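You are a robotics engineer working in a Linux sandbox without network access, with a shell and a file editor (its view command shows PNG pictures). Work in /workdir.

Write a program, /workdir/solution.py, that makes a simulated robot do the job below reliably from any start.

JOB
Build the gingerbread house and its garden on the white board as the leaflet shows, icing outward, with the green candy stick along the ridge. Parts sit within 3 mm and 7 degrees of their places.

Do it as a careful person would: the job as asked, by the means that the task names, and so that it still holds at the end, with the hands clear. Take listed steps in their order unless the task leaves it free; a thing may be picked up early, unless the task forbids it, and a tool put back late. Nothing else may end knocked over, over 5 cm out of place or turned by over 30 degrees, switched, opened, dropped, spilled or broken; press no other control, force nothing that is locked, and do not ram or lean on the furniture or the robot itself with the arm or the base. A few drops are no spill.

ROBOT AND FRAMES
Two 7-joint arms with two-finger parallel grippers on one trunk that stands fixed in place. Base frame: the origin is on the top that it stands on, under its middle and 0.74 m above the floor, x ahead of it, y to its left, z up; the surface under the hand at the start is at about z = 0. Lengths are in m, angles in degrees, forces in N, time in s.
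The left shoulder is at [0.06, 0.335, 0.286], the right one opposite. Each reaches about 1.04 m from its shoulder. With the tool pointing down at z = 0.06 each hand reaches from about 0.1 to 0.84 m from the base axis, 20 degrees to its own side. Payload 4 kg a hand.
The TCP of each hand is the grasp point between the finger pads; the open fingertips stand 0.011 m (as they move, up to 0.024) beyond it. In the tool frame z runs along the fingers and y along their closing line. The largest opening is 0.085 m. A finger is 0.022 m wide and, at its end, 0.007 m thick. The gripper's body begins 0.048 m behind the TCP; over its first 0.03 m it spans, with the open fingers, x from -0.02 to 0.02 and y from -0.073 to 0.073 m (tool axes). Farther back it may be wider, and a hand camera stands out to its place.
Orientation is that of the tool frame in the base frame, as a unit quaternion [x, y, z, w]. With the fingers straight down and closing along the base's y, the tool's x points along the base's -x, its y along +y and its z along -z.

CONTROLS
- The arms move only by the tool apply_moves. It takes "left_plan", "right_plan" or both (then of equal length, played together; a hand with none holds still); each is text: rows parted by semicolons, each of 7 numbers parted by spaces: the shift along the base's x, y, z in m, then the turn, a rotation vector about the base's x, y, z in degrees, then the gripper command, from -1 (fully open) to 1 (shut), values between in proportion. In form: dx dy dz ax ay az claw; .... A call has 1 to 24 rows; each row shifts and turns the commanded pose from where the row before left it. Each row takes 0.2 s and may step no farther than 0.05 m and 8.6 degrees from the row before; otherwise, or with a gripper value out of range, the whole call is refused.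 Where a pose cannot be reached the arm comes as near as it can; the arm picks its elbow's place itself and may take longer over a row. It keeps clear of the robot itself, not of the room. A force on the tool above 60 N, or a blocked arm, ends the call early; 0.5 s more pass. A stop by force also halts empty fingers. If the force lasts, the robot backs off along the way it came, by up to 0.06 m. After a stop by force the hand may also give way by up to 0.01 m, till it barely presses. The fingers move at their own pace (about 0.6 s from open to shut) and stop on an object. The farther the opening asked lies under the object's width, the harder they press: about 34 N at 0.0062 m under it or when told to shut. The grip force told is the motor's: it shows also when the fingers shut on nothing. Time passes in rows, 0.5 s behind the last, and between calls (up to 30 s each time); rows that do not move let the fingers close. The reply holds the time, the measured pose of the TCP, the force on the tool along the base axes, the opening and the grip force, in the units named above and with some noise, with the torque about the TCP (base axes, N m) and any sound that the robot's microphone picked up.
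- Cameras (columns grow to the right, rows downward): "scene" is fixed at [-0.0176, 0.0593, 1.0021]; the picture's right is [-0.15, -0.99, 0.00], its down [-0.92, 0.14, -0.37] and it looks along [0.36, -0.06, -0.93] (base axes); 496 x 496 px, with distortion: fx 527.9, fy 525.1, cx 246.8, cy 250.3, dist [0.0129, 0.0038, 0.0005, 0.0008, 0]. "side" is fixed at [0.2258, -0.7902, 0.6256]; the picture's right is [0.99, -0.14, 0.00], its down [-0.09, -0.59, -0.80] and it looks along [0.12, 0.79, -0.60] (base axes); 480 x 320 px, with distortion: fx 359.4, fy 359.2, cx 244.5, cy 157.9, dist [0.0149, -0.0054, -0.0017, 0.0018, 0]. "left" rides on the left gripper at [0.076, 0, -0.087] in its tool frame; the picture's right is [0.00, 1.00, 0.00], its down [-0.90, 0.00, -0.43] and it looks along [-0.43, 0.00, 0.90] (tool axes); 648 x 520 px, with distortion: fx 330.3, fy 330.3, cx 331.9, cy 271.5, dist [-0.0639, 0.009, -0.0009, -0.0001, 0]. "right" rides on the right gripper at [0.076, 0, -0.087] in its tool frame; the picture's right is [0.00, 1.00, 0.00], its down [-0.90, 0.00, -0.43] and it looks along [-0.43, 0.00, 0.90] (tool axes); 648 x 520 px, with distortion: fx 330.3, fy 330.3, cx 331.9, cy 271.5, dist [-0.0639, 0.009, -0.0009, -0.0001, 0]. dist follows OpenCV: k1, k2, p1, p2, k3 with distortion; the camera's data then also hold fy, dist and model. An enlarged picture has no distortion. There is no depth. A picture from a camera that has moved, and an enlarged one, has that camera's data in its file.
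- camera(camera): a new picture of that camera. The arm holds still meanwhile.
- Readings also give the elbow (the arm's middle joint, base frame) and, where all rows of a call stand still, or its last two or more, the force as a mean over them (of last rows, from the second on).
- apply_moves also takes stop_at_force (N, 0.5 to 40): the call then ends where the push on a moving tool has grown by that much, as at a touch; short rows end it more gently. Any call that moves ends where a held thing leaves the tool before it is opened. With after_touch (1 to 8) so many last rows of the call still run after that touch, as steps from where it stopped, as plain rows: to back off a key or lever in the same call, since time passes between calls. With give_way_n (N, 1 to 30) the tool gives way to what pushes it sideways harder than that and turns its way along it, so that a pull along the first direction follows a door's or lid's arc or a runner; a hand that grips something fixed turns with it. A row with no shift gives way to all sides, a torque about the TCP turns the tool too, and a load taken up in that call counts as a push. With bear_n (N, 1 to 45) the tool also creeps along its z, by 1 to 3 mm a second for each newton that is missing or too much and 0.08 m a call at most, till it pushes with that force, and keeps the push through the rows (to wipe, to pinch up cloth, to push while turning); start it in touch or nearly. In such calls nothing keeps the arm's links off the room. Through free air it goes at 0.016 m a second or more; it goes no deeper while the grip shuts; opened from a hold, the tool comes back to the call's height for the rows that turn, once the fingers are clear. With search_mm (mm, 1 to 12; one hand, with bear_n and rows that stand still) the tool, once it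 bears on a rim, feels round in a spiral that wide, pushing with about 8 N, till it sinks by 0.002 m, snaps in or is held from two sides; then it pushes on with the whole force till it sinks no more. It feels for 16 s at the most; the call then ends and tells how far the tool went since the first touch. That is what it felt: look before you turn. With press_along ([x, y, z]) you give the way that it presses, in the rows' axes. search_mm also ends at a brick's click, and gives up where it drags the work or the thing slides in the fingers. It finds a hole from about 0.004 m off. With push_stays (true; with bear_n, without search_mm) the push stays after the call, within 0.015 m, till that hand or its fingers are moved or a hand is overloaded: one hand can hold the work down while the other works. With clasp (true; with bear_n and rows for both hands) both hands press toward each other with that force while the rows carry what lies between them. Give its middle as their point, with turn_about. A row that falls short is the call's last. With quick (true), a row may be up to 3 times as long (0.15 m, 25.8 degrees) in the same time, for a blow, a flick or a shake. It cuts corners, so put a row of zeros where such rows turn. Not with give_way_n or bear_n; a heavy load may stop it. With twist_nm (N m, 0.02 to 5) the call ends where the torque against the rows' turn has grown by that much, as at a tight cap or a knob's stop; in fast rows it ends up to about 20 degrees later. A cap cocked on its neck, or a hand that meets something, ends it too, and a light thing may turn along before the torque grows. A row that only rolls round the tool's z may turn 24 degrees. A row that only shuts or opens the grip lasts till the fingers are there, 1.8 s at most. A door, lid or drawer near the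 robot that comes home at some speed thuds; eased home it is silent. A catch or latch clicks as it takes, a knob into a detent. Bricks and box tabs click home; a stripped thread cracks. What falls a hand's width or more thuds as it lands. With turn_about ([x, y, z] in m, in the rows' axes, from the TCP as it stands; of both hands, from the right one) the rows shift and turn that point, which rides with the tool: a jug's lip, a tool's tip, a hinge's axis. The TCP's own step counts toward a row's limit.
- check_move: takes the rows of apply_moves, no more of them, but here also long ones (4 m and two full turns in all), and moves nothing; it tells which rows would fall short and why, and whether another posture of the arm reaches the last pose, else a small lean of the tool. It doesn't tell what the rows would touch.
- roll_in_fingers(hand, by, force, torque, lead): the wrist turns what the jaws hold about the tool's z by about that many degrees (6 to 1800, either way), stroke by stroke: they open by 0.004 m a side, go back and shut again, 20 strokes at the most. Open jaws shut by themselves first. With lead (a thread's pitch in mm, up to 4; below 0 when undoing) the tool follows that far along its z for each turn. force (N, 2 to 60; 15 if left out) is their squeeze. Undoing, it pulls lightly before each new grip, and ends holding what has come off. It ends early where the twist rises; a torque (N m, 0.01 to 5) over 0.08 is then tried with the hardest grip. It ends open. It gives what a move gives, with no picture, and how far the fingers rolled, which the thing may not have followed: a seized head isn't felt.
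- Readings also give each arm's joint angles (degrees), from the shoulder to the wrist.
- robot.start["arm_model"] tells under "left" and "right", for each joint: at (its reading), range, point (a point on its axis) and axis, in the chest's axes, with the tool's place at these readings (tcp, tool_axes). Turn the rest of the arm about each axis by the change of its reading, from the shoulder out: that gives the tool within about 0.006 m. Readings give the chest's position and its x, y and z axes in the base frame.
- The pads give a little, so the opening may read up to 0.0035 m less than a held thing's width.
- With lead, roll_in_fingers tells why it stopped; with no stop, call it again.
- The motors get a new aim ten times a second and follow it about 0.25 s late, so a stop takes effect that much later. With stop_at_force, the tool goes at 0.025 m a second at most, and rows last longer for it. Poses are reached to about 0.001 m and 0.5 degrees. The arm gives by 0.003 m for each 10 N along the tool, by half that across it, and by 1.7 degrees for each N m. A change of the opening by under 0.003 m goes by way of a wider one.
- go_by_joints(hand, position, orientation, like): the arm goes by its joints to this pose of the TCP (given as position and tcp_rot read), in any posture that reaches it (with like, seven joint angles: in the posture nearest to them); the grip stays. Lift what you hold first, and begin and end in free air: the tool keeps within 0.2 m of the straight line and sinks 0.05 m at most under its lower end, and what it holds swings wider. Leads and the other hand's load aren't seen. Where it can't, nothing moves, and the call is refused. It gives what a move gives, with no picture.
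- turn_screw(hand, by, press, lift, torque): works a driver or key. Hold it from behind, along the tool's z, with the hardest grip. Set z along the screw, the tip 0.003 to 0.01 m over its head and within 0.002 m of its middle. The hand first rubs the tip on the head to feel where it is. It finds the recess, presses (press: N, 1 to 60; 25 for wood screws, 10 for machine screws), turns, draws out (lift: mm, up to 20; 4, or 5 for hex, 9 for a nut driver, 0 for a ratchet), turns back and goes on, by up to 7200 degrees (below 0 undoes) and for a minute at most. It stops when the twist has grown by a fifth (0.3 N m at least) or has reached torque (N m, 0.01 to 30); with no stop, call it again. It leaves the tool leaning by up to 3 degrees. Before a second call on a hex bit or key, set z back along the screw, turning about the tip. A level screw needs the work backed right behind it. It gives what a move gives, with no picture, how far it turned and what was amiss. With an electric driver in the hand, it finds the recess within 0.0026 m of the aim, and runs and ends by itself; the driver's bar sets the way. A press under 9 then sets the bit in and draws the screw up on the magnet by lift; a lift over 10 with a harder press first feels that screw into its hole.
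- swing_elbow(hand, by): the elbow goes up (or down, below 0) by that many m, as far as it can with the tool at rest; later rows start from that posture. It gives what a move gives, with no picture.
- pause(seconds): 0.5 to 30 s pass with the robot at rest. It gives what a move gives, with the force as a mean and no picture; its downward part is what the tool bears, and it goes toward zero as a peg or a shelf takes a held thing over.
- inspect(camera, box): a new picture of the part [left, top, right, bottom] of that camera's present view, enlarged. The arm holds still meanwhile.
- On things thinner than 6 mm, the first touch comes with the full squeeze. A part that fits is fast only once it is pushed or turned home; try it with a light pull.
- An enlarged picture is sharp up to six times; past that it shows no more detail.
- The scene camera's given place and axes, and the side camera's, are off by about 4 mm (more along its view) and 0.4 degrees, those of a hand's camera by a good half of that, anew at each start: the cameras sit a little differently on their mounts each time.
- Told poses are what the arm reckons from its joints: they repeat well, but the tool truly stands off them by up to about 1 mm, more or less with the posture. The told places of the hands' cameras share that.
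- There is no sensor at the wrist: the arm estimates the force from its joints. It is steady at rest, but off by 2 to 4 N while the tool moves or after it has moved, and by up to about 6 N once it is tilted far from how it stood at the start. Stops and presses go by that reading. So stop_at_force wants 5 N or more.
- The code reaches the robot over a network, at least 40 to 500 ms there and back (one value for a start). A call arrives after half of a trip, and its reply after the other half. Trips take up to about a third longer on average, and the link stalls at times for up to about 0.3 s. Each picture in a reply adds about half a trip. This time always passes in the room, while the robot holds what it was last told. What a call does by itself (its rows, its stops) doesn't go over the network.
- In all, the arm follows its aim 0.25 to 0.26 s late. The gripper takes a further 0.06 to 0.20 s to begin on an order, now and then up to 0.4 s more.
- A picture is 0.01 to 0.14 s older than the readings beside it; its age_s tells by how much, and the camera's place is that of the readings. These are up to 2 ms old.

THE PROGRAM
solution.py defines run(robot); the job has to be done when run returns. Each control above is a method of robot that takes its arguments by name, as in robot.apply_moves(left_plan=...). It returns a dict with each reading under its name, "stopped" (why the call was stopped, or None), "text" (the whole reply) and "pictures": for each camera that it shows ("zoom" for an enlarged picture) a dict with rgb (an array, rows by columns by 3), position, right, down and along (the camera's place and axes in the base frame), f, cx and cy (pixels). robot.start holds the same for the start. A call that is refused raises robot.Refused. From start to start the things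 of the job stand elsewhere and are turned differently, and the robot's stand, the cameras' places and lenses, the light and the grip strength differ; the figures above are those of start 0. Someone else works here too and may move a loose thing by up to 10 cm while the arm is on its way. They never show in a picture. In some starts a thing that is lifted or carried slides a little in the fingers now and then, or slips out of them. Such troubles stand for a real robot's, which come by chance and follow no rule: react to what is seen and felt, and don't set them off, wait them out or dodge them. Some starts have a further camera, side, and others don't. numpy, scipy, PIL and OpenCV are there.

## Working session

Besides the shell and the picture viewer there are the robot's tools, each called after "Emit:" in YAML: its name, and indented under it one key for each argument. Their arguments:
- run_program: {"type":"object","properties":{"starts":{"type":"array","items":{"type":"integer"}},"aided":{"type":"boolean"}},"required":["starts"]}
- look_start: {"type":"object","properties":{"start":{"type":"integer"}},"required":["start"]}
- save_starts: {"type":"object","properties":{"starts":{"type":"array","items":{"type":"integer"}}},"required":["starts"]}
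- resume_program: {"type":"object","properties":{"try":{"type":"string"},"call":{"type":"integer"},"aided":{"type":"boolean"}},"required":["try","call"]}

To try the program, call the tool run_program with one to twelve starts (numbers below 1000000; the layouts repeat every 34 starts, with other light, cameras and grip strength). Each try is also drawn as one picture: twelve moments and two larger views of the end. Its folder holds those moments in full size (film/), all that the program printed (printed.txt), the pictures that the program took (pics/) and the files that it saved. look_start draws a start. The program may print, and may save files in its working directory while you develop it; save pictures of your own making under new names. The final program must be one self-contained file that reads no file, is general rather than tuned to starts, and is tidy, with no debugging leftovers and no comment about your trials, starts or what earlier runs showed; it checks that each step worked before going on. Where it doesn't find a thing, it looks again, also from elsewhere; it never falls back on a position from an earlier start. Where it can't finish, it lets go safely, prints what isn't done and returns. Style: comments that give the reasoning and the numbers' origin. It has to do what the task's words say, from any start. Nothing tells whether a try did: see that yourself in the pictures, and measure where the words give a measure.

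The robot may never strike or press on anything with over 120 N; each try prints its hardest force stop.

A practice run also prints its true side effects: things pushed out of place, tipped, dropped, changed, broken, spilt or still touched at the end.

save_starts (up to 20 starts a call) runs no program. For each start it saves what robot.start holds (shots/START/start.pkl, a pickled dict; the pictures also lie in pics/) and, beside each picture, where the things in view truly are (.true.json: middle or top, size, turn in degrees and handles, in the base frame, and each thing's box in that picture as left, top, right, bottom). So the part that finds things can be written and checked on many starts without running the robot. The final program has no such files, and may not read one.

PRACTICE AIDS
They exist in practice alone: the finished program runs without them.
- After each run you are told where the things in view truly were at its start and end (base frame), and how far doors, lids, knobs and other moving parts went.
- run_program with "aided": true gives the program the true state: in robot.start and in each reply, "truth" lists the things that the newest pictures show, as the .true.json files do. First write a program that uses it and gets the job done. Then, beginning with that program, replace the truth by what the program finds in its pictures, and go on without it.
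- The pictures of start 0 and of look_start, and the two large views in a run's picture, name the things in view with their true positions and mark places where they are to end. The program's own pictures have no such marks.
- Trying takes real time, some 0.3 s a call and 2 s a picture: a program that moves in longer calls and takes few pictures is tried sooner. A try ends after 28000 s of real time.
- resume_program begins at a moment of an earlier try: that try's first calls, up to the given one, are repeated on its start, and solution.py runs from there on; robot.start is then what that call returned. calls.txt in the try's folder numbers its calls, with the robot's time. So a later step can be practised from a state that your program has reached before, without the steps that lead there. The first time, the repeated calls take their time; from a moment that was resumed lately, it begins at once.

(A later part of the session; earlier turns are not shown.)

```bash
cd /workdir && cat src/k_job.py
```

```text
# ---------------------------------------------------------------- the job

def faces_camera(part):
    """Whether this is a plate that is held across, by its side edges, so that the hand's camera sees its face."""
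    sight = unit(apply(part.local, part.shape.middle) - HAND_CAMERA[:3, 3])
    return part.kind not in LYING and abs(part.local[1, 0]) > 0.7 and abs(sight @ part.local[:3, 1]) > 0.25


def sidesteps(part, seat):
    """Where a part is tried in turn, off its aim in its own axes. The chamfers catch it from about 1.5 mm away."""
    if seat.hole:
        # Candy is measured anew after the first miss and then after every fourth, and each time tried straight first.
        triples = [arc(0, 0, radius, start, start + 240, 3) for radius, start in ((2.2, 0), (2.2, 60), (4, 30), (4, 90))]
        return [(0, 0, 0)] + [(x, y, 0) for triple in triples for x, y in [(0, 0)] + triple]
    if part.kind in LYING:
        return [(0, 0, 0)]
    if part.kind == "roof" and seat.base == "board":
        return [(0, 0, 0), (0, 0, 1.5), (0, 0, -1.5), (1.2, 0, 0), (-1.2, 0, 0), (0, 0, 3)]
    return [(0, y, 0) for y in (0, 0.9, -0.9, 1.8, -1.8)]


class Job(Survey):

    def take(self, part, stop):
        """Grips the part where it stands or lies, or in the other hand, and frees it."""
        arm, grasp, holder = stop.arm, stop.grasp, part.base if part.base in self.room.arms else None
        if not holder:
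            part.put(stop.T, part.base)
        self.travel(arm, stop.before, grasp.opening(True))
        view = self.look(arm)
        if part.base and not holder:
            self.locate(part.base, view, bare=not any(part.seat in seats for seats in STEPS))
        seated = part.seat and part.base and (part.kind in LYING or any(near(part.local, T, 1.5, 3) for T in part.seat.poses))
        if seated and part.seat.hole:
            part.local = rooted(part)
        least = 0.25 if seated else 0.55  # gingerbread hardly stands out from a rack's wood
        if self.refit([view], slotted(part) if seated else adrift(part, 2, 1) if holder else resting(part, 2, 1), least, FINE if seated else COARSE) < least:
            if not holder:
                part.lose()
            raise Failed("it isn't where it was")
        target = part.T @ grasp.T
        if not near(arm.T @ shift(z=BACK), target, 12, 12):
            raise Failed("it lies differently than it seemed from afar")
        stopped = (self.slide(arm, target @ shift(z=8 - BACK), target @ shift(z=-6), pace=5, stop_at_force=10)
                   or self.slide(arm, target, pace=3, stop_at_force=10))
        print(" at", step(arm.T, target).round(1))
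        if not near(arm.T, target, 3, 2.5):
            self.back_off(arm)
            raise Failed(f"the fingers didn't get there: {stopped}")
        if not self.grip(arm, part, grasp):
            closed = arm.width
            self.fingers(arm, grasp.opening(True))
            self.back_off(arm)
            raise Failed(f"the fingers closed to {closed:.1f} mm")

        # The pads square the part and centre it.
        out, error = self.room.way_out(part.seat), step(inv(grasp.T), inv(arm.T) @ part.T)
        part.local, part.base, part.seat = moved(inv(grasp.T), error * (1, 0, 1, 0, 1, 0)), arm, None
        arm.load, arm.held_width, arm.held_grip = part, arm.width, arm.grip
        part.done, part.slid, part.false_alarms = False, not seated, 0
        if holder:
            holder.load = None
            self.fingers(holder, holder.held_width + 8)
            self.back_off(holder)
        elif self.slide(arm, shift(*out) @ arm.T, pace=5, stop_at_force=20):
            arm.load = None
            part.lose()
            self.fingers(arm, grasp.opening(False))
            self.back_off(arm)
            raise Failed("it doesn't come free")

    def slide_of(self, arm, view):
        """Measures how far a plate that faces the hand's camera has slid along its height, and takes that into account.

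        The view errs by up to 1.5 mm and 2.5 degrees, and doesn't tell the plate's distance.
        """
        part, before, tries = arm.load, arm.load.local, []
        for slide in (0, 5, -5, 10, -10):
            part.local = before @ shift(z=slide)
            support, length = self.fit([view], [(part, part.local @ shift(z=18), (0.2, 0.02, 3, 3, 0.5, 1))], FINE).of[part]
            tries.append((support, part.local) if length > 50 else (0.85 * (slide == 0), before))  # the house may hide it
            if tries[-1][0] > 0.94:
                break
        support, found = max(tries, key=lambda item: item[0])
        _, _, slide, lean, _, _ = step(np.eye(4), inv(before) @ found)
        part.slid = support < 0.8 - 0.15 * part.false_alarms
        part.local = before if part.slid else found if abs(lean) > 3 else before @ shift(z=slide * (abs(slide) > 2))
        print(" slide", round(support, 2), round(length), step(np.eye(4), inv(before) @ found).round(1))
        return np.inf if part.slid else apart(before, part.local)[0]

    def still_held(self, arm, view, allowed):
        """Whether the hand's own camera shows the part in the fingers as expected, within allowed mm.

        Mostly it sees the part edge on, or from above; that tells of a slide, but doesn't measure it.
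        """
        part, before, candy = arm.load, arm.load.local, arm.load.kind in LYING
        if faces_camera(part):
            return self.slide_of(arm, view) < np.inf
        support, length = self.fit([view], [gripped(part, 1, 2.5 if candy else 1)], FINE).of[part]
        pads = shift(z=15)
        distance, angle = apart(pads, part.local @ inv(before) @ pads)
        allowed += candy + part.false_alarms
        part.local = before
        part.slid = length > 20 and (support < 0.6 - 0.2 * part.false_alarms or distance > allowed
                                     or angle > allowed * (4 if candy or arm.held_width > 20 else 1.3))
        print(" held", round(support, 2), round(length), round(distance, 1), round(angle, 1), part.slid)
        return not part.slid

    def rocked(self, part, view):
        """The pose in the tool at which the hand's camera finds candy that may have rocked between the pads.

        That tells the turn of a cane's hook to 1.5 degrees, and the end of a lollipop's stick once it is near the board.
        """
        held = part.local
        self.fit([view], [(part, pose(held[:3, :3], (0, 0, 17)), (1, 1, 1, 4, 4, 8))], (4,) + FINE)
        support = self.refit([view], gripped(part, 1, 2.5), 0, FINE[1:])
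        found, part.local = part.local, held
        print("  rocked", round(support, 2), step(np.eye(4), inv(held) @ found).round(1))
        return found if support > 0.75 else held

    def measure_load(self, arm):
        """Holds the part up to the scene camera, which measures it from the side against a finger."""
        part, before = arm.load, arm.load.local
        for q in self.room.showings(arm, self.scene)[:30:10]:
            self.travel(arm, q)
            own = self.look(arm)
            side = self.closer(self.scene, apply(part.T, part.shape.middle), part.shape.radius + 35)
            side.arm, side.tool, side.width = arm, arm.T, arm.width
            fingers = self.fit([side], [], COARSE, [side], (5, 5, 3, 0.05, 0.05, 0.2)).support()
            print("  fingers", np.round(fingers, 2))
            # A search over a wide range can stray, so it has to do better than the pose that was expected.
            expected = self.refit([side, own], gripped(part, 1, 2), 0) + 0.02, part.local
            part.local = before
            for _ in range(2):
                self.refit([side, own], gripped(part, 5, 8), 0, COARSE[:3])
            searched = self.refit([side, own], gripped(part, 1, 2), 0), part.local
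            part.local = max(expected, searched, key=lambda item: item[0])[1]
            if fingers[0] > 0.6 and self.refit([side, own], gripped(part, 1, 1), 0, FINE, shaky=[side],
                                               sigma=(1, 1, 2, 0, 0, 0.2)) > 0.75:
                middle = shift(*part.shape.middle)
                part.slid, part.false_alarms = False, (part.false_alarms + 1) * near(before @ middle, part.local @ middle, 1.5, 3)
                arm.held_width = arm.width
                print(" measured", step(before @ shift(*part.shape.middle), part.local @ shift(*part.shape.middle)).round(1))
                return
            part.local = before
        raise Failed("it can't be made out in the fingers")

    def aim(self, part, stop, height=0.0, aside=(0, 0, 0)):
        """The tool's pose that holds the part this high over its seat, and aside of it in the part's own axes."""
        over = self.room.frame(stop.seat) @ shift(*-height * stop.seat.way) @ stop.release
        return over @ stop.place @ shift(*aside) @ inv(part.local)

    def shortfall(self, part, stop):
        """How far the part has still to go into its seat; a roof is measured at its holes."""
        point = vec(0, 0, 36.7 * (part.kind == "roof"))
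        way = self.room.frame(stop.seat)[:3, :3] @ stop.seat.way
        return (apply(self.aim(part, stop) @ part.local, point) - apply(part.T, point)) @ way

    def line_up(self, part, stop, aside):
        """Brings the part to 2 mm before its seat. The arm stops up to 1 mm off; each step takes out what the last one left."""
        way = self.room.frame(stop.seat)[:3, :3] @ stop.seat.way
        for height in (9, 5.5, 2, 4, 2):
            target = self.aim(part, stop, stop.seat.depth + height, aside)
            if self.slide(stop.arm, target, pace=3, stop_at_force=7) or not near(stop.arm.T, target, 3, 2.5):
                print("  early stop", height)
                return False
            miss = step(part.T, target @ part.local)[:3]
            if height == 2 and np.linalg.norm(np.cross(miss, way)) < 0.5:
                break
        print("  line", np.round(aside, 1), miss.round(1))
        return True

    def point_hook(self, part, stop, view):
        """Turns a cane in its hole until the hook points the right way, or as far as there is room for the hand."""
        arm, foot = stop.arm, shift(*part.T[:3, 3])
        error = step(arm.T @ self.rocked(part, view), self.room.frame(stop.seat) @ stop.place)[5]
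        fingers, fixed = Solids(gripper_boxes(stop.grasp.opening(False))), Solids(self.room.furniture())
        for angle in np.sign(error) * np.arange(abs(error), 2.5, -2):
            target = foot @ turn(z=angle) @ inv(foot) @ arm.T
            leaving = np.array([target @ shift(z=-d) for d in (0, 15, 30, BACK)])
            if fingers.gaps(leaving[:, None] @ fingers.T, fixed).min() > 1 and self.reaches(arm, [arm.T, target, leaving[-1]]):
                print("  hook", round(error, 1), round(angle, 1))
                self.slide(arm, target, pace=1, stop_at_force=7)
                return

    def push(self, part, stop, aside):
        """Lowers the part from there, and tells whether it went home.

        Gingerbread is held so lightly that it slides in the fingers when it meets a rim, and the hand goes on.
        """
        arm, seat = stop.arm, stop.seat
        enough = max(seat.depth - 9, 3) if part.kind in LYING else 3  # from this near, it drops home when it is let go
        if faces_camera(part):
            # The fingers are close to the foot here, so it must not slide far: a first push only tries the slot.
            guided = seat.depth - stop.release[2, 3]
            enough = guided - 3.5
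            self.slide(arm, self.aim(part, stop, guided - 5.5, aside), pace=2.5, stop_at_force=7)
            if self.slide_of(arm, self.look(arm)) > 2 and self.shortfall(part, stop) > enough:
                return False
        self.slide(arm, self.aim(part, stop, -1, aside), pace=2.5 if seat.depth < 30 else 4, stop_at_force=7)
        view, short = self.look(arm), self.shortfall(part, stop)
        print(" in", round(short, 1), step(arm.T, self.aim(part, stop)).round(1))
        if part.kind == "roof" and seat.base == "board":
            # A roof that lies on the lugs only rocks between the pads; the view tells its gap to 0.6 mm.
            held = part.local
            self.locate(self.room.things["board"], view)
            support = self.refit([view], (part, pose(held[:3, :3], (0, 0, 15)), (1, 0.3, 1, 2, 1, 1)), 0)
            short, part.local = self.shortfall(part, stop), held
            print("  gap", round(short, 1))
            return support > 0.6 and short < 1.5
        home = self.still_held(arm, view, 3.5) and self.shortfall(part, stop) < enough
        if seat.hole and part.kind == "cane" and home:
            self.point_hook(part, stop, view)
        if seat.hole and part.kind == "lollipop" and not home:
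            part.local = self.rocked(part, view)
        return home

    def insert(self, part, stop, view):
        """Puts the part into its seat; after a miss it is tried a little to the side. Tells whether it is fully home."""
        arm, seat, asides = stop.arm, stop.seat, sidesteps(part, stop.seat)
        fingers, fixed = Solids(gripper_boxes(arm.width + 4)), Solids(self.room.furniture())
        for _ in asides:
            # A cane that has turned between the pads lets them close: by 0.3 mm at 8 degrees.
            part.slid = part.kind in LYING and arm.width < arm.held_width - 0.25
            if part.slid or not self.still_held(arm, view, 1.6):
                raise Failed("it has slid in the fingers")
            held = part.local
            aside = asides[part.misses % len(asides)]
            gap, gap_aside = (fingers.gaps(self.aim(part, stop, 0, a) @ fingers.T, fixed)[0] for a in ((0, 0, 0), aside))
            if gap < -1.5 or not near(arm.T, self.aim(part, stop, seat.depth + HOVER), 30, 25):
                raise Failed("it has shifted too far in the fingers")
            if gap_aside > min(gap - 1, 2.5):
                if self.line_up(part, stop, aside) and self.push(part, stop, aside):
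                    return True
                # Halfway down a cross slot it can't fall any more, and mostly drops home once it is let go.
                if seat.depth > 50 and self.shortfall(part, stop) < 35:
                    return False
                way = self.room.frame(seat)[:3, :3] @ seat.way
                self.slide(arm, shift(*way * (self.shortfall(part, stop) - seat.depth - HOVER)) @ arm.T, pace=5)
                view = self.look(arm)
                # Seen edge on, the slide of an upright plate can't be ruled out.
                part.slid = not faces_camera(part) and (part.slid or part.kind not in LYING and part.kind != "roof")
                part.slid |= seat.hole and part.misses % 4 == 0 and near(held, part.local, 1.5, 90)
            part.misses += 1
            if part.slid:
                break
        raise Failed("it didn't go in")

    def leave(self, part, stop):
        arm, seat, base = stop.arm, stop.seat, self.room.things.get(stop.seat.base)
        self.travel(arm, stop.before)
        view = self.look(arm)
        if base:
            self.locate(base, view, bare=stop.place[2, 3] <= 0 and seat.depth < 30)
        home = self.insert(part, stop, view)
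        arm.load, part.local, part.base, part.seat, part.slid, part.misses = None, stop.place, base, seat, False, 0
        self.fingers(arm, stop.grasp.opening(False))
        self.back_off(arm)
        self.verify(part, self.look(arm), home)

    def verify(self, part, view, went_home):
        """Makes sure that a part which was let go sits in its seat; from further sides, while that isn't clear."""
        place, base, middle = part.local, part.base, shift(*part.shape.middle)
        views = [self.align(view, base) if base else view]

        def sits():
            """The job allows 3 mm and 7 degrees. Sideways the seat holds the part; there, more is an error of sight.
            Candy leans as far as its hole lets it, some 3 degrees, whatever is done."""
            error = step(place @ middle, part.local @ middle)
            free = place[:3, 2] if part.kind == "stick" else part.seat.way
            print(" verify", len(views), error.round(1))
            if part.seat.hole:
                return near(place, part.local, 2.4, 12) and abs(error[5]) < 5
            return abs(error[:3] @ free) < 2.4 and np.linalg.norm(error[:3]) < 3.8 and np.linalg.norm(error[3:]) < 6

        least = 0.8 if base is self.room.things["board"] else 0.3  # gingerbread hardly stands out from a rack's wood
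        if not (base and went_home and self.refit(views, slotted(part), least) > least and sits()):
            for _ in range(2):
                part.local, normal, last = place, part.T[:3, 0 if part.kind == "stick" else 1], views[-1].T[:3, 2]
                view = self.visit(self.room.arms, outline_points(part), 210, OBLIQUE + (0, 15, 30), without=[part],
                                  liking=lambda sight: (0.5 + 0.5 * np.abs(sight @ normal)) * (1 - (sight @ last).clip(0) ** 4))
                views.append(self.align(view, base) if base else view)
                tries = []
                for height in (0, 10, 30):
                    part.local = shift(*-part.seat.way * height) @ place
                    tries.append((self.refit(views, adrift(part, 3, 4), 0, COARSE if tries else FINE), part.local))
                    if tries[-1][0] > 0.9:
                        break
                support, part.local = max(tries, key=lambda item: item[0])
                if support > 0.8:
                    break
            if support < 0.6:
                part.local = place
                part.lose()
                raise Failed("it isn't where it was let go")
            if part.seat.hole and near(place, part.local, 8, 90) and abs(step(place, part.local)[2]) < 3:
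                part.local = rooted(part)
                self.refit(views, slotted(part), 0)
        if sits():
            part.done = any(part.seat in seats for seats in STEPS)
            if part.kind not in LYING:
                part.local = place

    def install(self, seat, parts):
        """Fills the seat with one of the parts. After any trouble, it plans anew from what is then known."""
        room, surprised = self.room, False
        parts = [part for part in parts if not part.done]
        for _ in range(14):
            stop = None
            try:
                for arm in room.arms:
                    if arm.load and arm.load.slid:
                        self.measure_load(arm)
                if surprised or all(part.lost for part in parts):
                    self.look_over()
                if all(part.lost for part in parts):
                    self.find(parts[0])
                    parts[0].done = parts[0].seat is seat and any(near(parts[0].local, T, 2.4, 6) for T in seat.poses)
                    if parts[0].done:
                        return True
                cost, part, stops = room.choose([part for part in parts if not part.lost], seat)
                print("plan", seat.name, round(cost, 1), [(s.task, s.arm.name, s.seat and s.seat.name) for s in stops][1:],
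                      stops[0].grasp.width, stops[0].grasp.T[:3, 2].round(2), apply(stops[0].grasp.T, vec(0, 0, 24)).round())
                parts, surprised = [part], False
                for stop in stops:
                    if stop.task == "take":
                        self.take(part, stop)
                    elif stop.task == "offer":
                        self.travel(stop.arm, stop.before)
                    elif stop.task == "leave":
                        self.leave(part, stop)
                    if stop.task == "leave" or part.slid:
                        break
                if part.done:
                    return True
            except Failed as trouble:
                print(f"!! {seat.name}: {trouble}")
                if isinstance(trouble, NoWay) and surprised:
                    if parts[0].base not in room.arms or not self.put_down(parts[0].base):
                        return False
                surprised = not parts[0].slid
                if stop and surprised and not parts[0].lost:
                    room.setbacks.append((stop.arm, stop.T @ stop.grasp.T))
        return False

    def review(self):
        """Looks at the whole board from two sides; later steps could have disturbed what was built before."""
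        board, parts = self.room.things["board"], [part for part in self.room.parts if part.done]
        points, seen = np.array([apply(p.T, p.shape.middle) for p in parts]), {}
        for side in (1, -1):
            best = board.T[:3, :3] @ unit(vec(0.5 * side, 0.6, -1))
            view = self.visit(self.room.arms, points, 280, (-15, 0, 15, 30, 45, 60), without=parts,
                              liking=lambda sight: (sight @ best).clip(0) ** 3)
            self.locate(board, view)
            fit = self.fit([view], [standing(board, 0.5)], FINE[2:])
            for part in parts:
                share, length = fit.of[part]
                if length > 30 and share >= seen.get(part, (0, None))[0]:
                    seen[part] = share, view
            print("review", [(p.kind[:6], round(fit.of[p][0], 2), round(fit.of[p][1])) for p in parts])
        for part, (share, view) in seen.items():
            if share < 0.5:
                part.done = False
                self.verify(part, view, True)

    def put_down(self, arm):
        """Leaves what the arm holds where it is safe: in an opening of a rack, or just over a free spot of the table."""
        room, part = self.room, arm.load
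        held = [Grasp(inv(part.local), arm.held_width, 0)]
        seats = [seat for seat in room.spare_seats(part) if seat.base not in ("board", None)]
        for spot in room.free_spots(part):
            poses = [T @ pose(part.T[:3, :3], (0, 0, 0)) @ shift(*-part.shape.middle) for T in spun(spot, 8)]
            seats.append(Seat("the table", part.kind, [shift(z=-apply(T, part.shape.corners)[:, 2].min()) @ T for T in poses],
                              0, releases=[shift(z=2), shift(z=15)], base=None))
        for seat in seats:
            for _, (stop,) in sorted(room.placings(part, seat, seat.poses, held), key=lambda plan: plan[0])[:2]:
                try:
                    self.leave(part, stop)
                except Failed as trouble:
                    print(f"putting the {part.kind} down: {trouble}")
                if not arm.load:
                    return True
        return False

    def open_seats(self):
        filled = [part.seat for part in self.room.parts if part.done]
        return [left for seats in STEPS for left in [[seat for seat in seats if seat not in filled]] if left]

    def build(self):
        """Takes the leaflet's steps in their order; a step that fails ends the job, since later ones rest on it."""
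        for _ in range(2):
            for seats in self.open_seats():
                for seat, parts in self.room.order(seats):
                    if not self.install(seat, parts):
                        return
            try:
                self.review()
            except Failed as trouble:
                print(f"checking the house: {trouble}")
            if not self.open_seats():
                return

    def clear(self):
        """Empties the hands and takes them away."""
        for arm in sorted(self.room.arms, key=lambda arm: arm.T[2, 3]):
            try:
                if arm.load:
                    self.put_down(arm)
                self.park(arm)
            except Failed as trouble:
                print(f"clearing the {arm.name} hand: {trouble}")


def run(robot):
    job = Job(robot)
    try:
        job.survey()
        job.build()
    except Failed as trouble:
        print(f"stopped: {trouble}")
    job.clear()
    left = [seat.name for seats in job.open_seats() for seat in seats]
    print("not done: " + ", ".join(left) if left else "the house and its garden are built")
```

```bash
cd /workdir && cat src/g_kit.py src/i_hands.py
```

```text
# ---------------------------------------------------------------- where the parts go, and how they can be held

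ROUND = ("stick", "lollipop")  # their turn about their own axis means nothing
# How the candy lies on a level surface; the lollipop rests on its head and the end of its stick.
LYING = {"stick": [shift(65, 0, 5.5) @ turn(y=-90)], "lollipop": [shift(40, 0, 2.5) @ turn(y=-81)],
         "cane": [shift(50, 0, 4) @ turn(y=-90) @ turn(z=roll) for roll in (90, -90)]}
FLAT = [shift(z=PLATE) @ turn(x=angle) for angle in (90, -90)]  # and a plate


class Seat:
    """A place for a part on a base (None: the table): its poses there (more than one if it is symmetric),
    for how many mm it is guided on its way in, and that way. releases tell how far off its place it may
    be let go, to settle by its own weight; the first is the best."""

    def __init__(self, name, kind, poses, depth, way=(0, 0, -1), releases=(np.eye(4),), base="board"):
        self.name, self.kind, self.poses, self.depth = name, kind, poses, depth
        self.way, self.releases, self.base = vec(*way), releases, base
        self.hole = kind in LYING and depth > 10


def spun(T, count):
    return [T @ turn(z=360 * k / count) for k in range(count)]


HOUSE = shift(-25, 25)  # the middle of the house on the board
HOLE_DEPTH = 15
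HOVER = 22  # a part is lined up this far before the point where its seat begins to guide it
HALF_IN = (np.eye(4), shift(z=5))  # a plate that is half way in its slot drops home by itself


def roof_seat(name, yaw):
    # The lugs are centred 54 mm down the slope, and the holes 36.7 mm over the roof's lower edge.
    slope = HOUSE @ turn(z=yaw) @ SLOPE
    lying = pose(vec((0, 0, -1), (1, 0, 0), (0, -1, 0)), (54 + 36.7, 0, PLATE))
    # Once the other roof is on, the lower finger has to stay above that one. The roof is then let go resting on
    # the gables' eaves, 79.2 mm down the slope, with its upper edge raised and the lugs half way in its holes.
    raised = slope @ shift(79.2 - 0.6) @ turn(y=12.5) @ shift(-79.2) @ inv(slope)
    return Seat(name, "roof", [slope @ lying], 10, -slope[:3, 2], (np.eye(4), raised))


# The stick lies in the groove between the roofs' upper edges, where there is no room for the fingers.
RIDGE = [HOUSE @ flat(0, 0, yaw, 111.5) @ turn(y=-90) @ shift(z=-65) for yaw in (90, -90)]

# The leaflet's steps in their order, in the board's frame; the front of the house looks along -y.
STEPS = [
    [Seat("left wall", "wall", [flat(-65, 25, -90)], 10), Seat("right wall", "wall", [flat(15, 25, 90)], 10)],
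    [Seat("window gable", "window gable", [flat(-25, 70, 180)], 59),
     Seat("door gable", "door gable", [flat(-25, -20, 0)], 59)],
    [Seat("door", "door", [flat(-25, -30, 0)], 10, releases=HALF_IN)],
    [Seat("tabbed tree half", "tabbed tree", spun(shift(85, 35), 2), 10)],
    [Seat("pointed tree half", "pointed tree", spun(flat(85, 35, 90), 2), 62)],
    [roof_seat("left roof", 180), roof_seat("right roof", 0)],
    [Seat("candy stick", "stick", RIDGE, 2, releases=[shift(z=4.5)])],
    [Seat("left fence", "fence", spun(shift(-79, -82), 2), 10),
     Seat("right fence", "fence", spun(shift(29, -82), 2), 10)],
    [Seat("left cane", "cane", [flat(-55, -58, 180, -HOLE_DEPTH)], HOLE_DEPTH),
     Seat("right cane", "cane", [flat(5, -58, 0, -HOLE_DEPTH)], HOLE_DEPTH),
     Seat("lollipop", "lollipop", spun(shift(95, -60, -HOLE_DEPTH), 12), HOLE_DEPTH)],
]


def rack_seat(rack, kind, T):
    return Seat(f"its place in the {rack}", kind, [T], 18 if kind in LYING else 11, base=rack)


def openings_for(kind):
    """The slots and holes in which a part of this kind can stand."""
    corners, seats = SHAPES[kind].corners, []
    bottom = corners[:, 2].min()
    foot = np.abs(corners[corners[:, 2] < bottom + 5, 0]).max()
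    for base in SLOTS:
        if kind in LYING:
            depth = HOLE_DEPTH if base == "board" else 18
            seats += [Seat(f"a hole of the {base}", kind, spun(shift(x, y, -depth), 8), depth, base=base)
                      for x, y, radius in HOLES[base] if 0 < radius - foot < 1]
        else:
            seats += [Seat(f"a slot of the {base}", kind, spun(flat(x, y, yaw, 0 if bottom < -5 else -11), 2), 11,
                           releases=HALF_IN, base=base) for x, y, yaw, half in SLOTS[base] if half > foot]
    return seats


class Grasp:
    """The tool's pose in a part's frame, the part's width there, and how much less it is liked than the best."""

    def __init__(self, T, width, cost):
        self.T, self.width, self.cost = T, width, cost

    def opening(self, picking):
        return min(self.width + (6 if not picking else 20 if self.width > 31 else 11), 85)


def grasps(middle, closing, angle, width, cost, beyond=10):
    """Fingers closing along the part's x or y, leaning by angle from its z, with their tips this far
    beyond middle. The camera can be on either side."""
    lean = turn(y=angle) if closing == "y" else turn(x=angle) @ turn(z=90)
    T = shift(*middle) @ lean @ DOWN @ shift(z=beyond - finger_tip(width))
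    return [Grasp(T @ turn(z=yaw), width, cost) for yaw in (0, 180)]


def fan(middle, closing, angles, width, cost=0.0, beyond=10):
    """Upright is best: the arm reaches that most easily, and the pads then square the part's weight."""
    return [g for a in angles for g in grasps(middle, closing, a, width, cost + abs(a) / 50, beyond)]


def fallen(z, width):
    """Grasps across a plate that lies flat, at this height of it; the fingers end 1 or 2.2 mm over the ground."""
    found = []
    for angle, side, gap in itertools.product((45, 60, 90), (1, -1), (1, 2.2)):
        c, s = np.cos(np.radians(angle)), np.sin(np.radians(angle))
        found += grasps((0, 0, z - 14 * c), "x", angle * side, width, 1.5 + gap, (PLATE - gap - 8.5 * c) / s)
    return found


def kit_grasps():
    leans, thick = (0, 15, -15, 30, -30, 45, -45, 60, -60), 2 * PLATE
    gables = fan((0, 0, 85), "y", leans, thick)
    for side in (1, -1):
        gables += fan((15 * side, 0, 72), "y", (30 * side, 45 * side, 60 * side), thick, 0.2)
    # No finger fits between the door and its gable, so the door goes in held by its two side edges.
    doors = fan((0, 0, 33), "y", leans, thick) + fan((0, 0, 22), "x", (0, -15, -30, -45), 32, 0.5, 4)
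    for angle, z in ((15, 7), (17, 7), (22, 8), (30, 10)):
        # The pads' nearest corners end 2.2 mm before the gable, which hides the door from a camera on its side.
        before, over = grasps((0, 4.5 - 11 * np.cos(np.radians(angle)), z), "x", angle, 32, angle / 50, 0)
        over.cost += 2
        doors += [before, over]
    # The fingers must not reach the roofs beside the stick: their lowest corner is 5 mm under its axis.
    sticks = []
    for angle in (35, 45, 55, 70, 90):
        c, s = np.cos(np.radians(angle)), np.sin(np.radians(angle))
        sticks += grasps((0, 0, 78), "y", angle, 11, abs(angle - 50) / 40, (5 - 11 * c) / s)
    # A lollipop's thin stick gets the full squeeze, which can crack it, so the head is taken where there is room.
    # With the pads 4 mm off the head's middle, one finger can come down right beside the stick.
    # The fingers stay 1.5 mm over the table that it lies on.
    lollipops = []
    for angle, (twist, off) in itertools.product((30, 45, 60, 75, 90, 105, 120, 135),
                                                 ((0, 0), (35, 0), (-35, 0), (52, 4), (-52, 4))):
        over, under = (Grasp(shift(z=67) @ turn(x=twist) @ g.T, 26, 1.5 + abs(twist) / 70 + off / 4)
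                       for g in grasps(apply(turn(y=angle), vec(-off, 0, 0)), "y", angle, 26, 0, 5))
        over.cost += 0.7 * (twist != 0 or angle < 60)  # the head or a finger then hides the stick from the camera
        lollipops += [over, under]
    for angle, z, beyond in ((45, 31, 1), (52, 35, 2), (60, 38, 3), (68, 40, 4.5), (80, 41, 6), (120, 35, 6), (150, 20, 6)):
        lollipops += grasps((0, 0, z), "y", angle, 5, 12 + abs(angle - 60) / 30, beyond)
    # The roof leaves no room for a finger behind a cane, so it goes in held across its hook. The pads then
    # reach only 6 mm past its middle, which keeps them 8 mm from the roof.
    canes = fan((10, 0, 70), "y", leans, 8) + fan((0, 0, 33), "y", (-60, -80), 8, 0, 3)
    for side in (1, -1):
        for angle, beyond in ((5, 8), (10, 8), (20, 8), (30, 7), (45, 6)):
            middle = apply(shift(11, 0, 63.5) @ turn(x=angle * side), vec(0, -5 * side, 0))
            across = grasps(middle, "x", angle * side, 30.4, 0.3 + angle / 50, beyond)
            # Taken askew, it can be got out again when its hook has come to point at the roof.
            canes += across + [Grasp(shift(11) @ turn(z=twist) @ shift(-11) @ g.T, 29.8, g.cost + 4)
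                               for g in across for twist in (11, -11) if 10 <= angle <= 30]
        # These leave 1.2 mm between the fingers and a table that the cane lies on.
        for (x, z, width, cost), (angle, beyond) in itertools.product(((11, 63, 30.4, 1.8), (0, 24, 8, 4)),
                                                                      ((45, -4.8), (60, -1.7), (90, 2.8))):
            canes += grasps((x, 0, z), "x", angle * side, width, cost, beyond)
    return {
        # Off its middle, a wall leaves room for the knuckles beside the peak of the gable behind it.
        # One that has fallen is spanned from its tab to its top, and then passed to the other hand.
        "wall": ([g for x in (0, 26, -26) for g in fan((x, 0, 49), "y", leans, thick, abs(x) / 80)]
                 + [Grasp(shift(-10 * side, 0, 24.5) @ turn(y=90) @ g.T, 69, g.cost) for side in (1, -1) for g in fallen(0, 69)[-8:]]),
        "door gable": gables, "window gable": gables, "door": doors + fallen(18, 32),
        "roof": fan((0, 0, 76), "y", leans + (24, -24), thick),
        "stick": sticks, "lollipop": lollipops,
        # Off its middle, a fence leaves room for the fingers' links beside the roof.
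        "fence": ([g for x, z in ((0, 22), (14, 26), (-14, 26)) for g in fan((x, 0, z), "y", leans, thick, abs(x) / 40)]
                  + fan((0, 0, 22), "x", (0, 20, -20, 35, -35), 56, 1.8, 8) + fallen(13, 56)),
        "tabbed tree": fan((0, 0, 48), "y", leans, thick) + fallen(25, 49.4),
        # The fingers come down onto the other half, which is 62 mm high.
        "pointed tree": (fan((0, 0, 64), "y", (0,), thick, 0, 0) + fan((0, 0, 65.5), "y", (15, -15), thick, 0.2, 0)
                         + fan((0, 0, 67.5), "y", (30, -30), thick, 0.4, 0) + fallen(25, 49.4)),
        "cane": canes,
    }


GRASPS = kit_grasps()
# ---------------------------------------------------------------- moving and looking

FINE = (2.5, 1.2, 0.7, 0.5)  # the rounds of a fit that starts within some 3 mm
COARSE = (8, 3, 1.5, 0.8, 0.5)  # and of one that starts within 15 mm


class Hands:
    """The robot's controls, with the room's model kept up to date."""

    def __init__(self, robot):
        self.robot, self.room = robot, Room(robot.start)
        self.scene, self.scene_error = None, np.eye(4)

    def call(self, control, **arguments):
        reply = getattr(self.robot, control)(**arguments)
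        for arm in self.room.arms:
            if arm.name + "_position" in reply:
                arm.read(reply)
        return reply

    def watch(self, arm, alarmed):
        """Makes sure after a move that the arm still has its load. A light grip can read as none, so the camera decides."""
        part, before = arm.load, arm.load.local
        if arm.grip > 15 and part.kind not in LYING and 2 < arm.width < 2 * PLATE:
            part.squash(1, (arm.width - 0.25) / (2 * PLATE))
            arm.held_width = arm.width
        gone = arm.width < arm.held_width - 2.5
        if not gone and arm.grip < min(1.2, arm.held_grip / 2) + 0.8 * alarmed:
            gone = self.refit([self.look(arm)], gripped(part, 3, 3), 0) < 0.6
            part.local, arm.held_grip = before, 0.0
        if gone:
            part.lose()
            arm.load = None
            raise Failed("it slipped out of the fingers")

    @staticmethod
    def plan(arm, poses):
        rows = [np.r_[step(a, b) * (0.001, 0.001, 0.001, 1, 1, 1), arm.claw] for a, b in zip(poses, poses[1:])]
        return {arm.name + "_plan": ";".join(" ".join(f"{value:.5f}" for value in row) for row in rows)}

    def play(self, arm, poses, **options):
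        """Goes through the poses, a row each; tells why it stopped, if it did."""
        while len(poses) > 1:
            stopped = self.call("apply_moves", **self.plan(arm, poses[:25]), **options)["stopped"]
            alarmed = "left the tool" in (stopped or "")
            if arm.load:
                self.watch(arm, alarmed)
            if stopped and not alarmed:
                return stopped
            nearest = 1 + np.argmin([sum(apart(arm.T, T)) for T in poses[1:25]])
            poses = [arm.T] + poses[nearest:] if alarmed else poses[24:]
        return None

    def slide(self, arm, *targets, pace=20.0, **options):
        """Goes in straight lines, pace mm a row. Steps count from the measured pose, so errors don't add up."""
        poses = [arm.T]
        for target in targets:
            start, (distance, angle) = poses[-1], apart(poses[-1], target)
            count = int(max(distance / pace, angle / 5)) + 1
            poses += [moved(start, step(start, target) * (k + 1) / count) for k in range(count)]
        return self.play(arm, poses, **options)

    def fingers(self, arm, opening):
        arm.claw = 1 - 2 * opening / 85
        self.play(arm, [arm.T, arm.T])

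    def grip(self, arm, part, grasp):
        """Closes on the part, and tells whether it is there.

        The fingers press harder the further they are sent under its width: 1.6 mm give about 2 N, and 6 mm about
        15 N. Gingerbread gets the least that holds it. Now and then the fingers meet it with the full squeeze all the
        same, and dent it down to the opening that was asked; so they go no deeper, and no more often, than needed.
        Sent under 6 mm they always come that way, so a plate is asked for no less than 6.2 mm.
        """
        opening, axis = arm.width, np.abs(grasp.T[:3, 1]).argmax()
        width = grasp.width * part.scale[axis]
        gentle = part.kind not in LYING and width > 6.4
        asked = max(min(grasp.width - 1.6, width - 1), 6.2) if gentle else max(width - 6, 0)
        for attempt in range(6 if asked == 6.2 else 4):
            if attempt:
                asked = max(min(asked - 0.3, arm.width - 1), 6.2)
                self.fingers(arm, opening)
            self.fingers(arm, asked)
            print(" grip", round(width, 1), round(asked, 1), round(arm.width, 1), arm.grip)
            if asked == 6.2 and arm.grip > 15:
                self.fingers(arm, 0)  # the plate is flattened now, and would fall out of that opening
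            elif arm.width > width + 1 or gentle and arm.grip > 7.5:
                self.call("pause", seconds=2)  # now and then the fingers are late, or overshoot and come back
                print(" paused", round(arm.width, 1), arm.grip)
            if arm.grip > (2.2 if asked == 6.2 else 1.1) or not gentle:
                break
        if not (max(width - 5, 2) < arm.width < width + 2 and arm.grip > 1.1):
            return False
        if gentle and asked > 6.2:
            part.squash(axis, arm.width / grasp.width)
        return True

    def back_off(self, arm):
        """Draws the open fingers straight back, slowly while they are beside the part."""
        self.slide(arm, arm.T @ shift(z=-10), arm.T @ shift(z=-BACK), pace=12)

    def reaches(self, arm, poses):
        """Asks the robot whether it can follow these poses from where it is."""
        chosen = [poses[k] for k in np.unique(np.linspace(0, len(poses) - 1, 25).round().astype(int))]
        try:
            return not self.call("check_move", **self.plan(arm, chosen)).get(f"{arm.name} hand would fall short")
        except self.robot.Refused:
            return False

    def by_joints(self, arm, goal):
        """In pieces of at most 50 degrees, so that the tool stays near the way that was found free."""
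        for q in np.linspace(arm.q, goal, int(np.abs(goal - arm.q).max() / 50) + 2)[1:]:
            T = arm.chain.forward(q)[0][0]
            try:
                reply = self.call("go_by_joints", hand=arm.name, position=(T[:3, 3] / 1000).tolist(),
                                  orientation=Rotation.from_matrix(T[:3, :3]).as_quat().tolist(), like=q.tolist())
            except self.robot.Refused as refusal:
                raise NoWay(f"the {arm.name} arm refused its way: {refusal}")
            if arm.load:
                self.watch(arm, bool(reply["stopped"]))
            if reply["stopped"]:
                raise Failed(f"the {arm.name} arm was stopped: {reply['stopped']}")

    def travel(self, arm, goal, opening=None):
        """Takes the arm to a posture on a free way. The other one is parked first, unless it holds something."""
        other = self.room.other(arm)
        if goal is not arm.parked and not other.load:
            self.park(other)
        if opening and opening < arm.width - 2:
            self.fingers(arm, opening)
        way = self.room.route(arm, arm.q, goal, arm.width, arm.load, self.room.furniture() + other.boxes(other.q))

        # Rows are much faster than go_by_joints. Each leg starts and ends slowly, so no corner is cut.
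        postures = [arm.q]
        for a, b in zip(way, way[1:]):
            tools = arm.chain.forward(np.linspace(a, b, 21))[0]
            distance, angle = 20 * np.max([apart(*pair) for pair in zip(tools, tools[1:])], 0)
            count = int(1.3 * max(distance / 48, angle / 8.2)) + 2
            part = np.arange(1, count + 1) / count
            postures += list(a + (part - 0.28 * np.sin(2 * np.pi * part) / (2 * np.pi))[:, None] * (b - a))
        poses = list(arm.chain.forward(np.array(postures))[0])
        if self.reaches(arm, poses):
            stopped = self.play(arm, poses)
            if stopped:
                raise Failed(f"the {arm.name} arm was stopped: {stopped}")
        else:
            for q in way[1:]:
                self.by_joints(arm, q)
        if not near(arm.T, poses[-1], 8, 3):
            raise Failed(f"the {arm.name} arm fell short")
        if opening and opening > arm.width + 1:
            self.fingers(arm, opening)

    def park(self, arm):
        if not near(arm.T, arm.chain.forward(arm.parked)[0][0], 20, 10):
            self.travel(arm, arm.parked)

    def look(self, source, box=None):
        """A picture from an arm's camera or from a named one; enlarged, if a box is given."""
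        name = source if isinstance(source, str) else source.name
        reply = self.call("camera", camera=name) if box is None else self.call("inspect", camera=name, box=box)
        view = View(reply["pictures"][name if box is None else "zoom"], source)
        if view.arm:
            source.follow(view.T)
            view.T, view.tool, view.width = view.T @ source.mount_error, source.T, source.width
        elif name == "scene":
            view.T = self.scene_error @ view.T
            self.scene = self.scene if box else view
        return view

    def closer(self, view, centre, radius):
        """An enlarged picture of a ball of this radius, by the camera that took the plain view."""
        seen = apply(inv(view.T), centre)
        half = np.minimum(view.f * radius / seen[2] * view.size / view.size[1], view.size / 2)
        middle = np.clip(view.pixels(seen), half, view.size - half)
        return self.look(view.source, [int(value) for value in np.r_[middle - half, middle + half]])

    def visit(self, arms, points, distance, tilts=(0, 15, 30), **wishes):
        """A picture of the points from the camera of one of these arms."""
        options = [(cost, arm, q) for arm in arms
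                   for cost, q in self.room.viewpoints(arm, points, distance, tilts, **wishes)[:3]]
        for _, arm, q in sorted(options, key=lambda option: option[0]):
            try:
                self.travel(arm, q)
                return self.look(arm)
            except NoWay as trouble:
                print(trouble)
        raise NoWay("no arm finds a place to look from")

    def fit(self, views, loose, widths, shaky=(), sigma=(), bare=False):
        """Fits things to the views and leaves them where they fit best.

        loose lists a thing, a frame on its base, and how far it may shift along and turn about that
        frame's axes (sigmas). The shaky views share an error of their pose, of about sigma; that is fitted
        too, by the finger pads in them. What stands on a thing counts with it, unless that is fitted bare.
        """
        things, known = [thing for thing, _, _ in loose], self.room.known()
        tracked = things + [t for t in known if t.base in things and t not in things and not bare]
        rest = [t for t in known if t not in tracked]
        before = [thing.local for thing in things]
        grippers = [[(shape(v.width), v.tool) for shape in (finger_pads, finger_bodies)] if v.arm else [] for v in views]
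        for view, bodies in zip(views, grippers):
            bodies += [(gripper_shape(arm.width), arm.T) for arm in self.room.arms if arm.load and arm is not view.arm]

        def scene(x, k):
            for i, (thing, frame, _) in enumerate(loose):
                thing.local = frame @ small(x[6 * i:6 * i + 6]) @ inv(frame) @ before[i]
            seen = inv(views[k].T @ small(x[-6:]) if views[k] in shaky else views[k].T)
            bodies = [(t.shape, t.T) for t in tracked] + grippers[k] + [(t.shape, t.T) for t in rest]
            return [(shape, seen @ T) for shape, T in bodies] + [(self.room.backdrop, seen)]

        sigmas = np.maximum(np.concatenate([s for _, _, s in loose] + [sigma]), 1e-3)
        fit = Fit(views, scene, len(tracked) + bool(shaky), sigmas, widths)
        scene(fit.x, 0)
        fit.of = {thing: fit.support(k) for k, thing in enumerate(tracked)}
        for view in shaky:
            view.T = view.T @ small(fit.x[-6:])
        return fit

    def refit(self, views, loose, least, widths=FINE, **options):
        """Fits one thing and tells how well the pictures support it. Under least, it is left as it was."""
        thing, before = loose[0], loose[0].local
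        share, length = self.fit(views, [loose], widths, **options).of[thing]
        support = share * min(length / 25, 1)  # a few stray millimetres of edge prove nothing
        print("  refit", thing.kind, round(share, 2), round(length), step(before, thing.local).round(1))
        if support < least:
            thing.local = before
        return support
```

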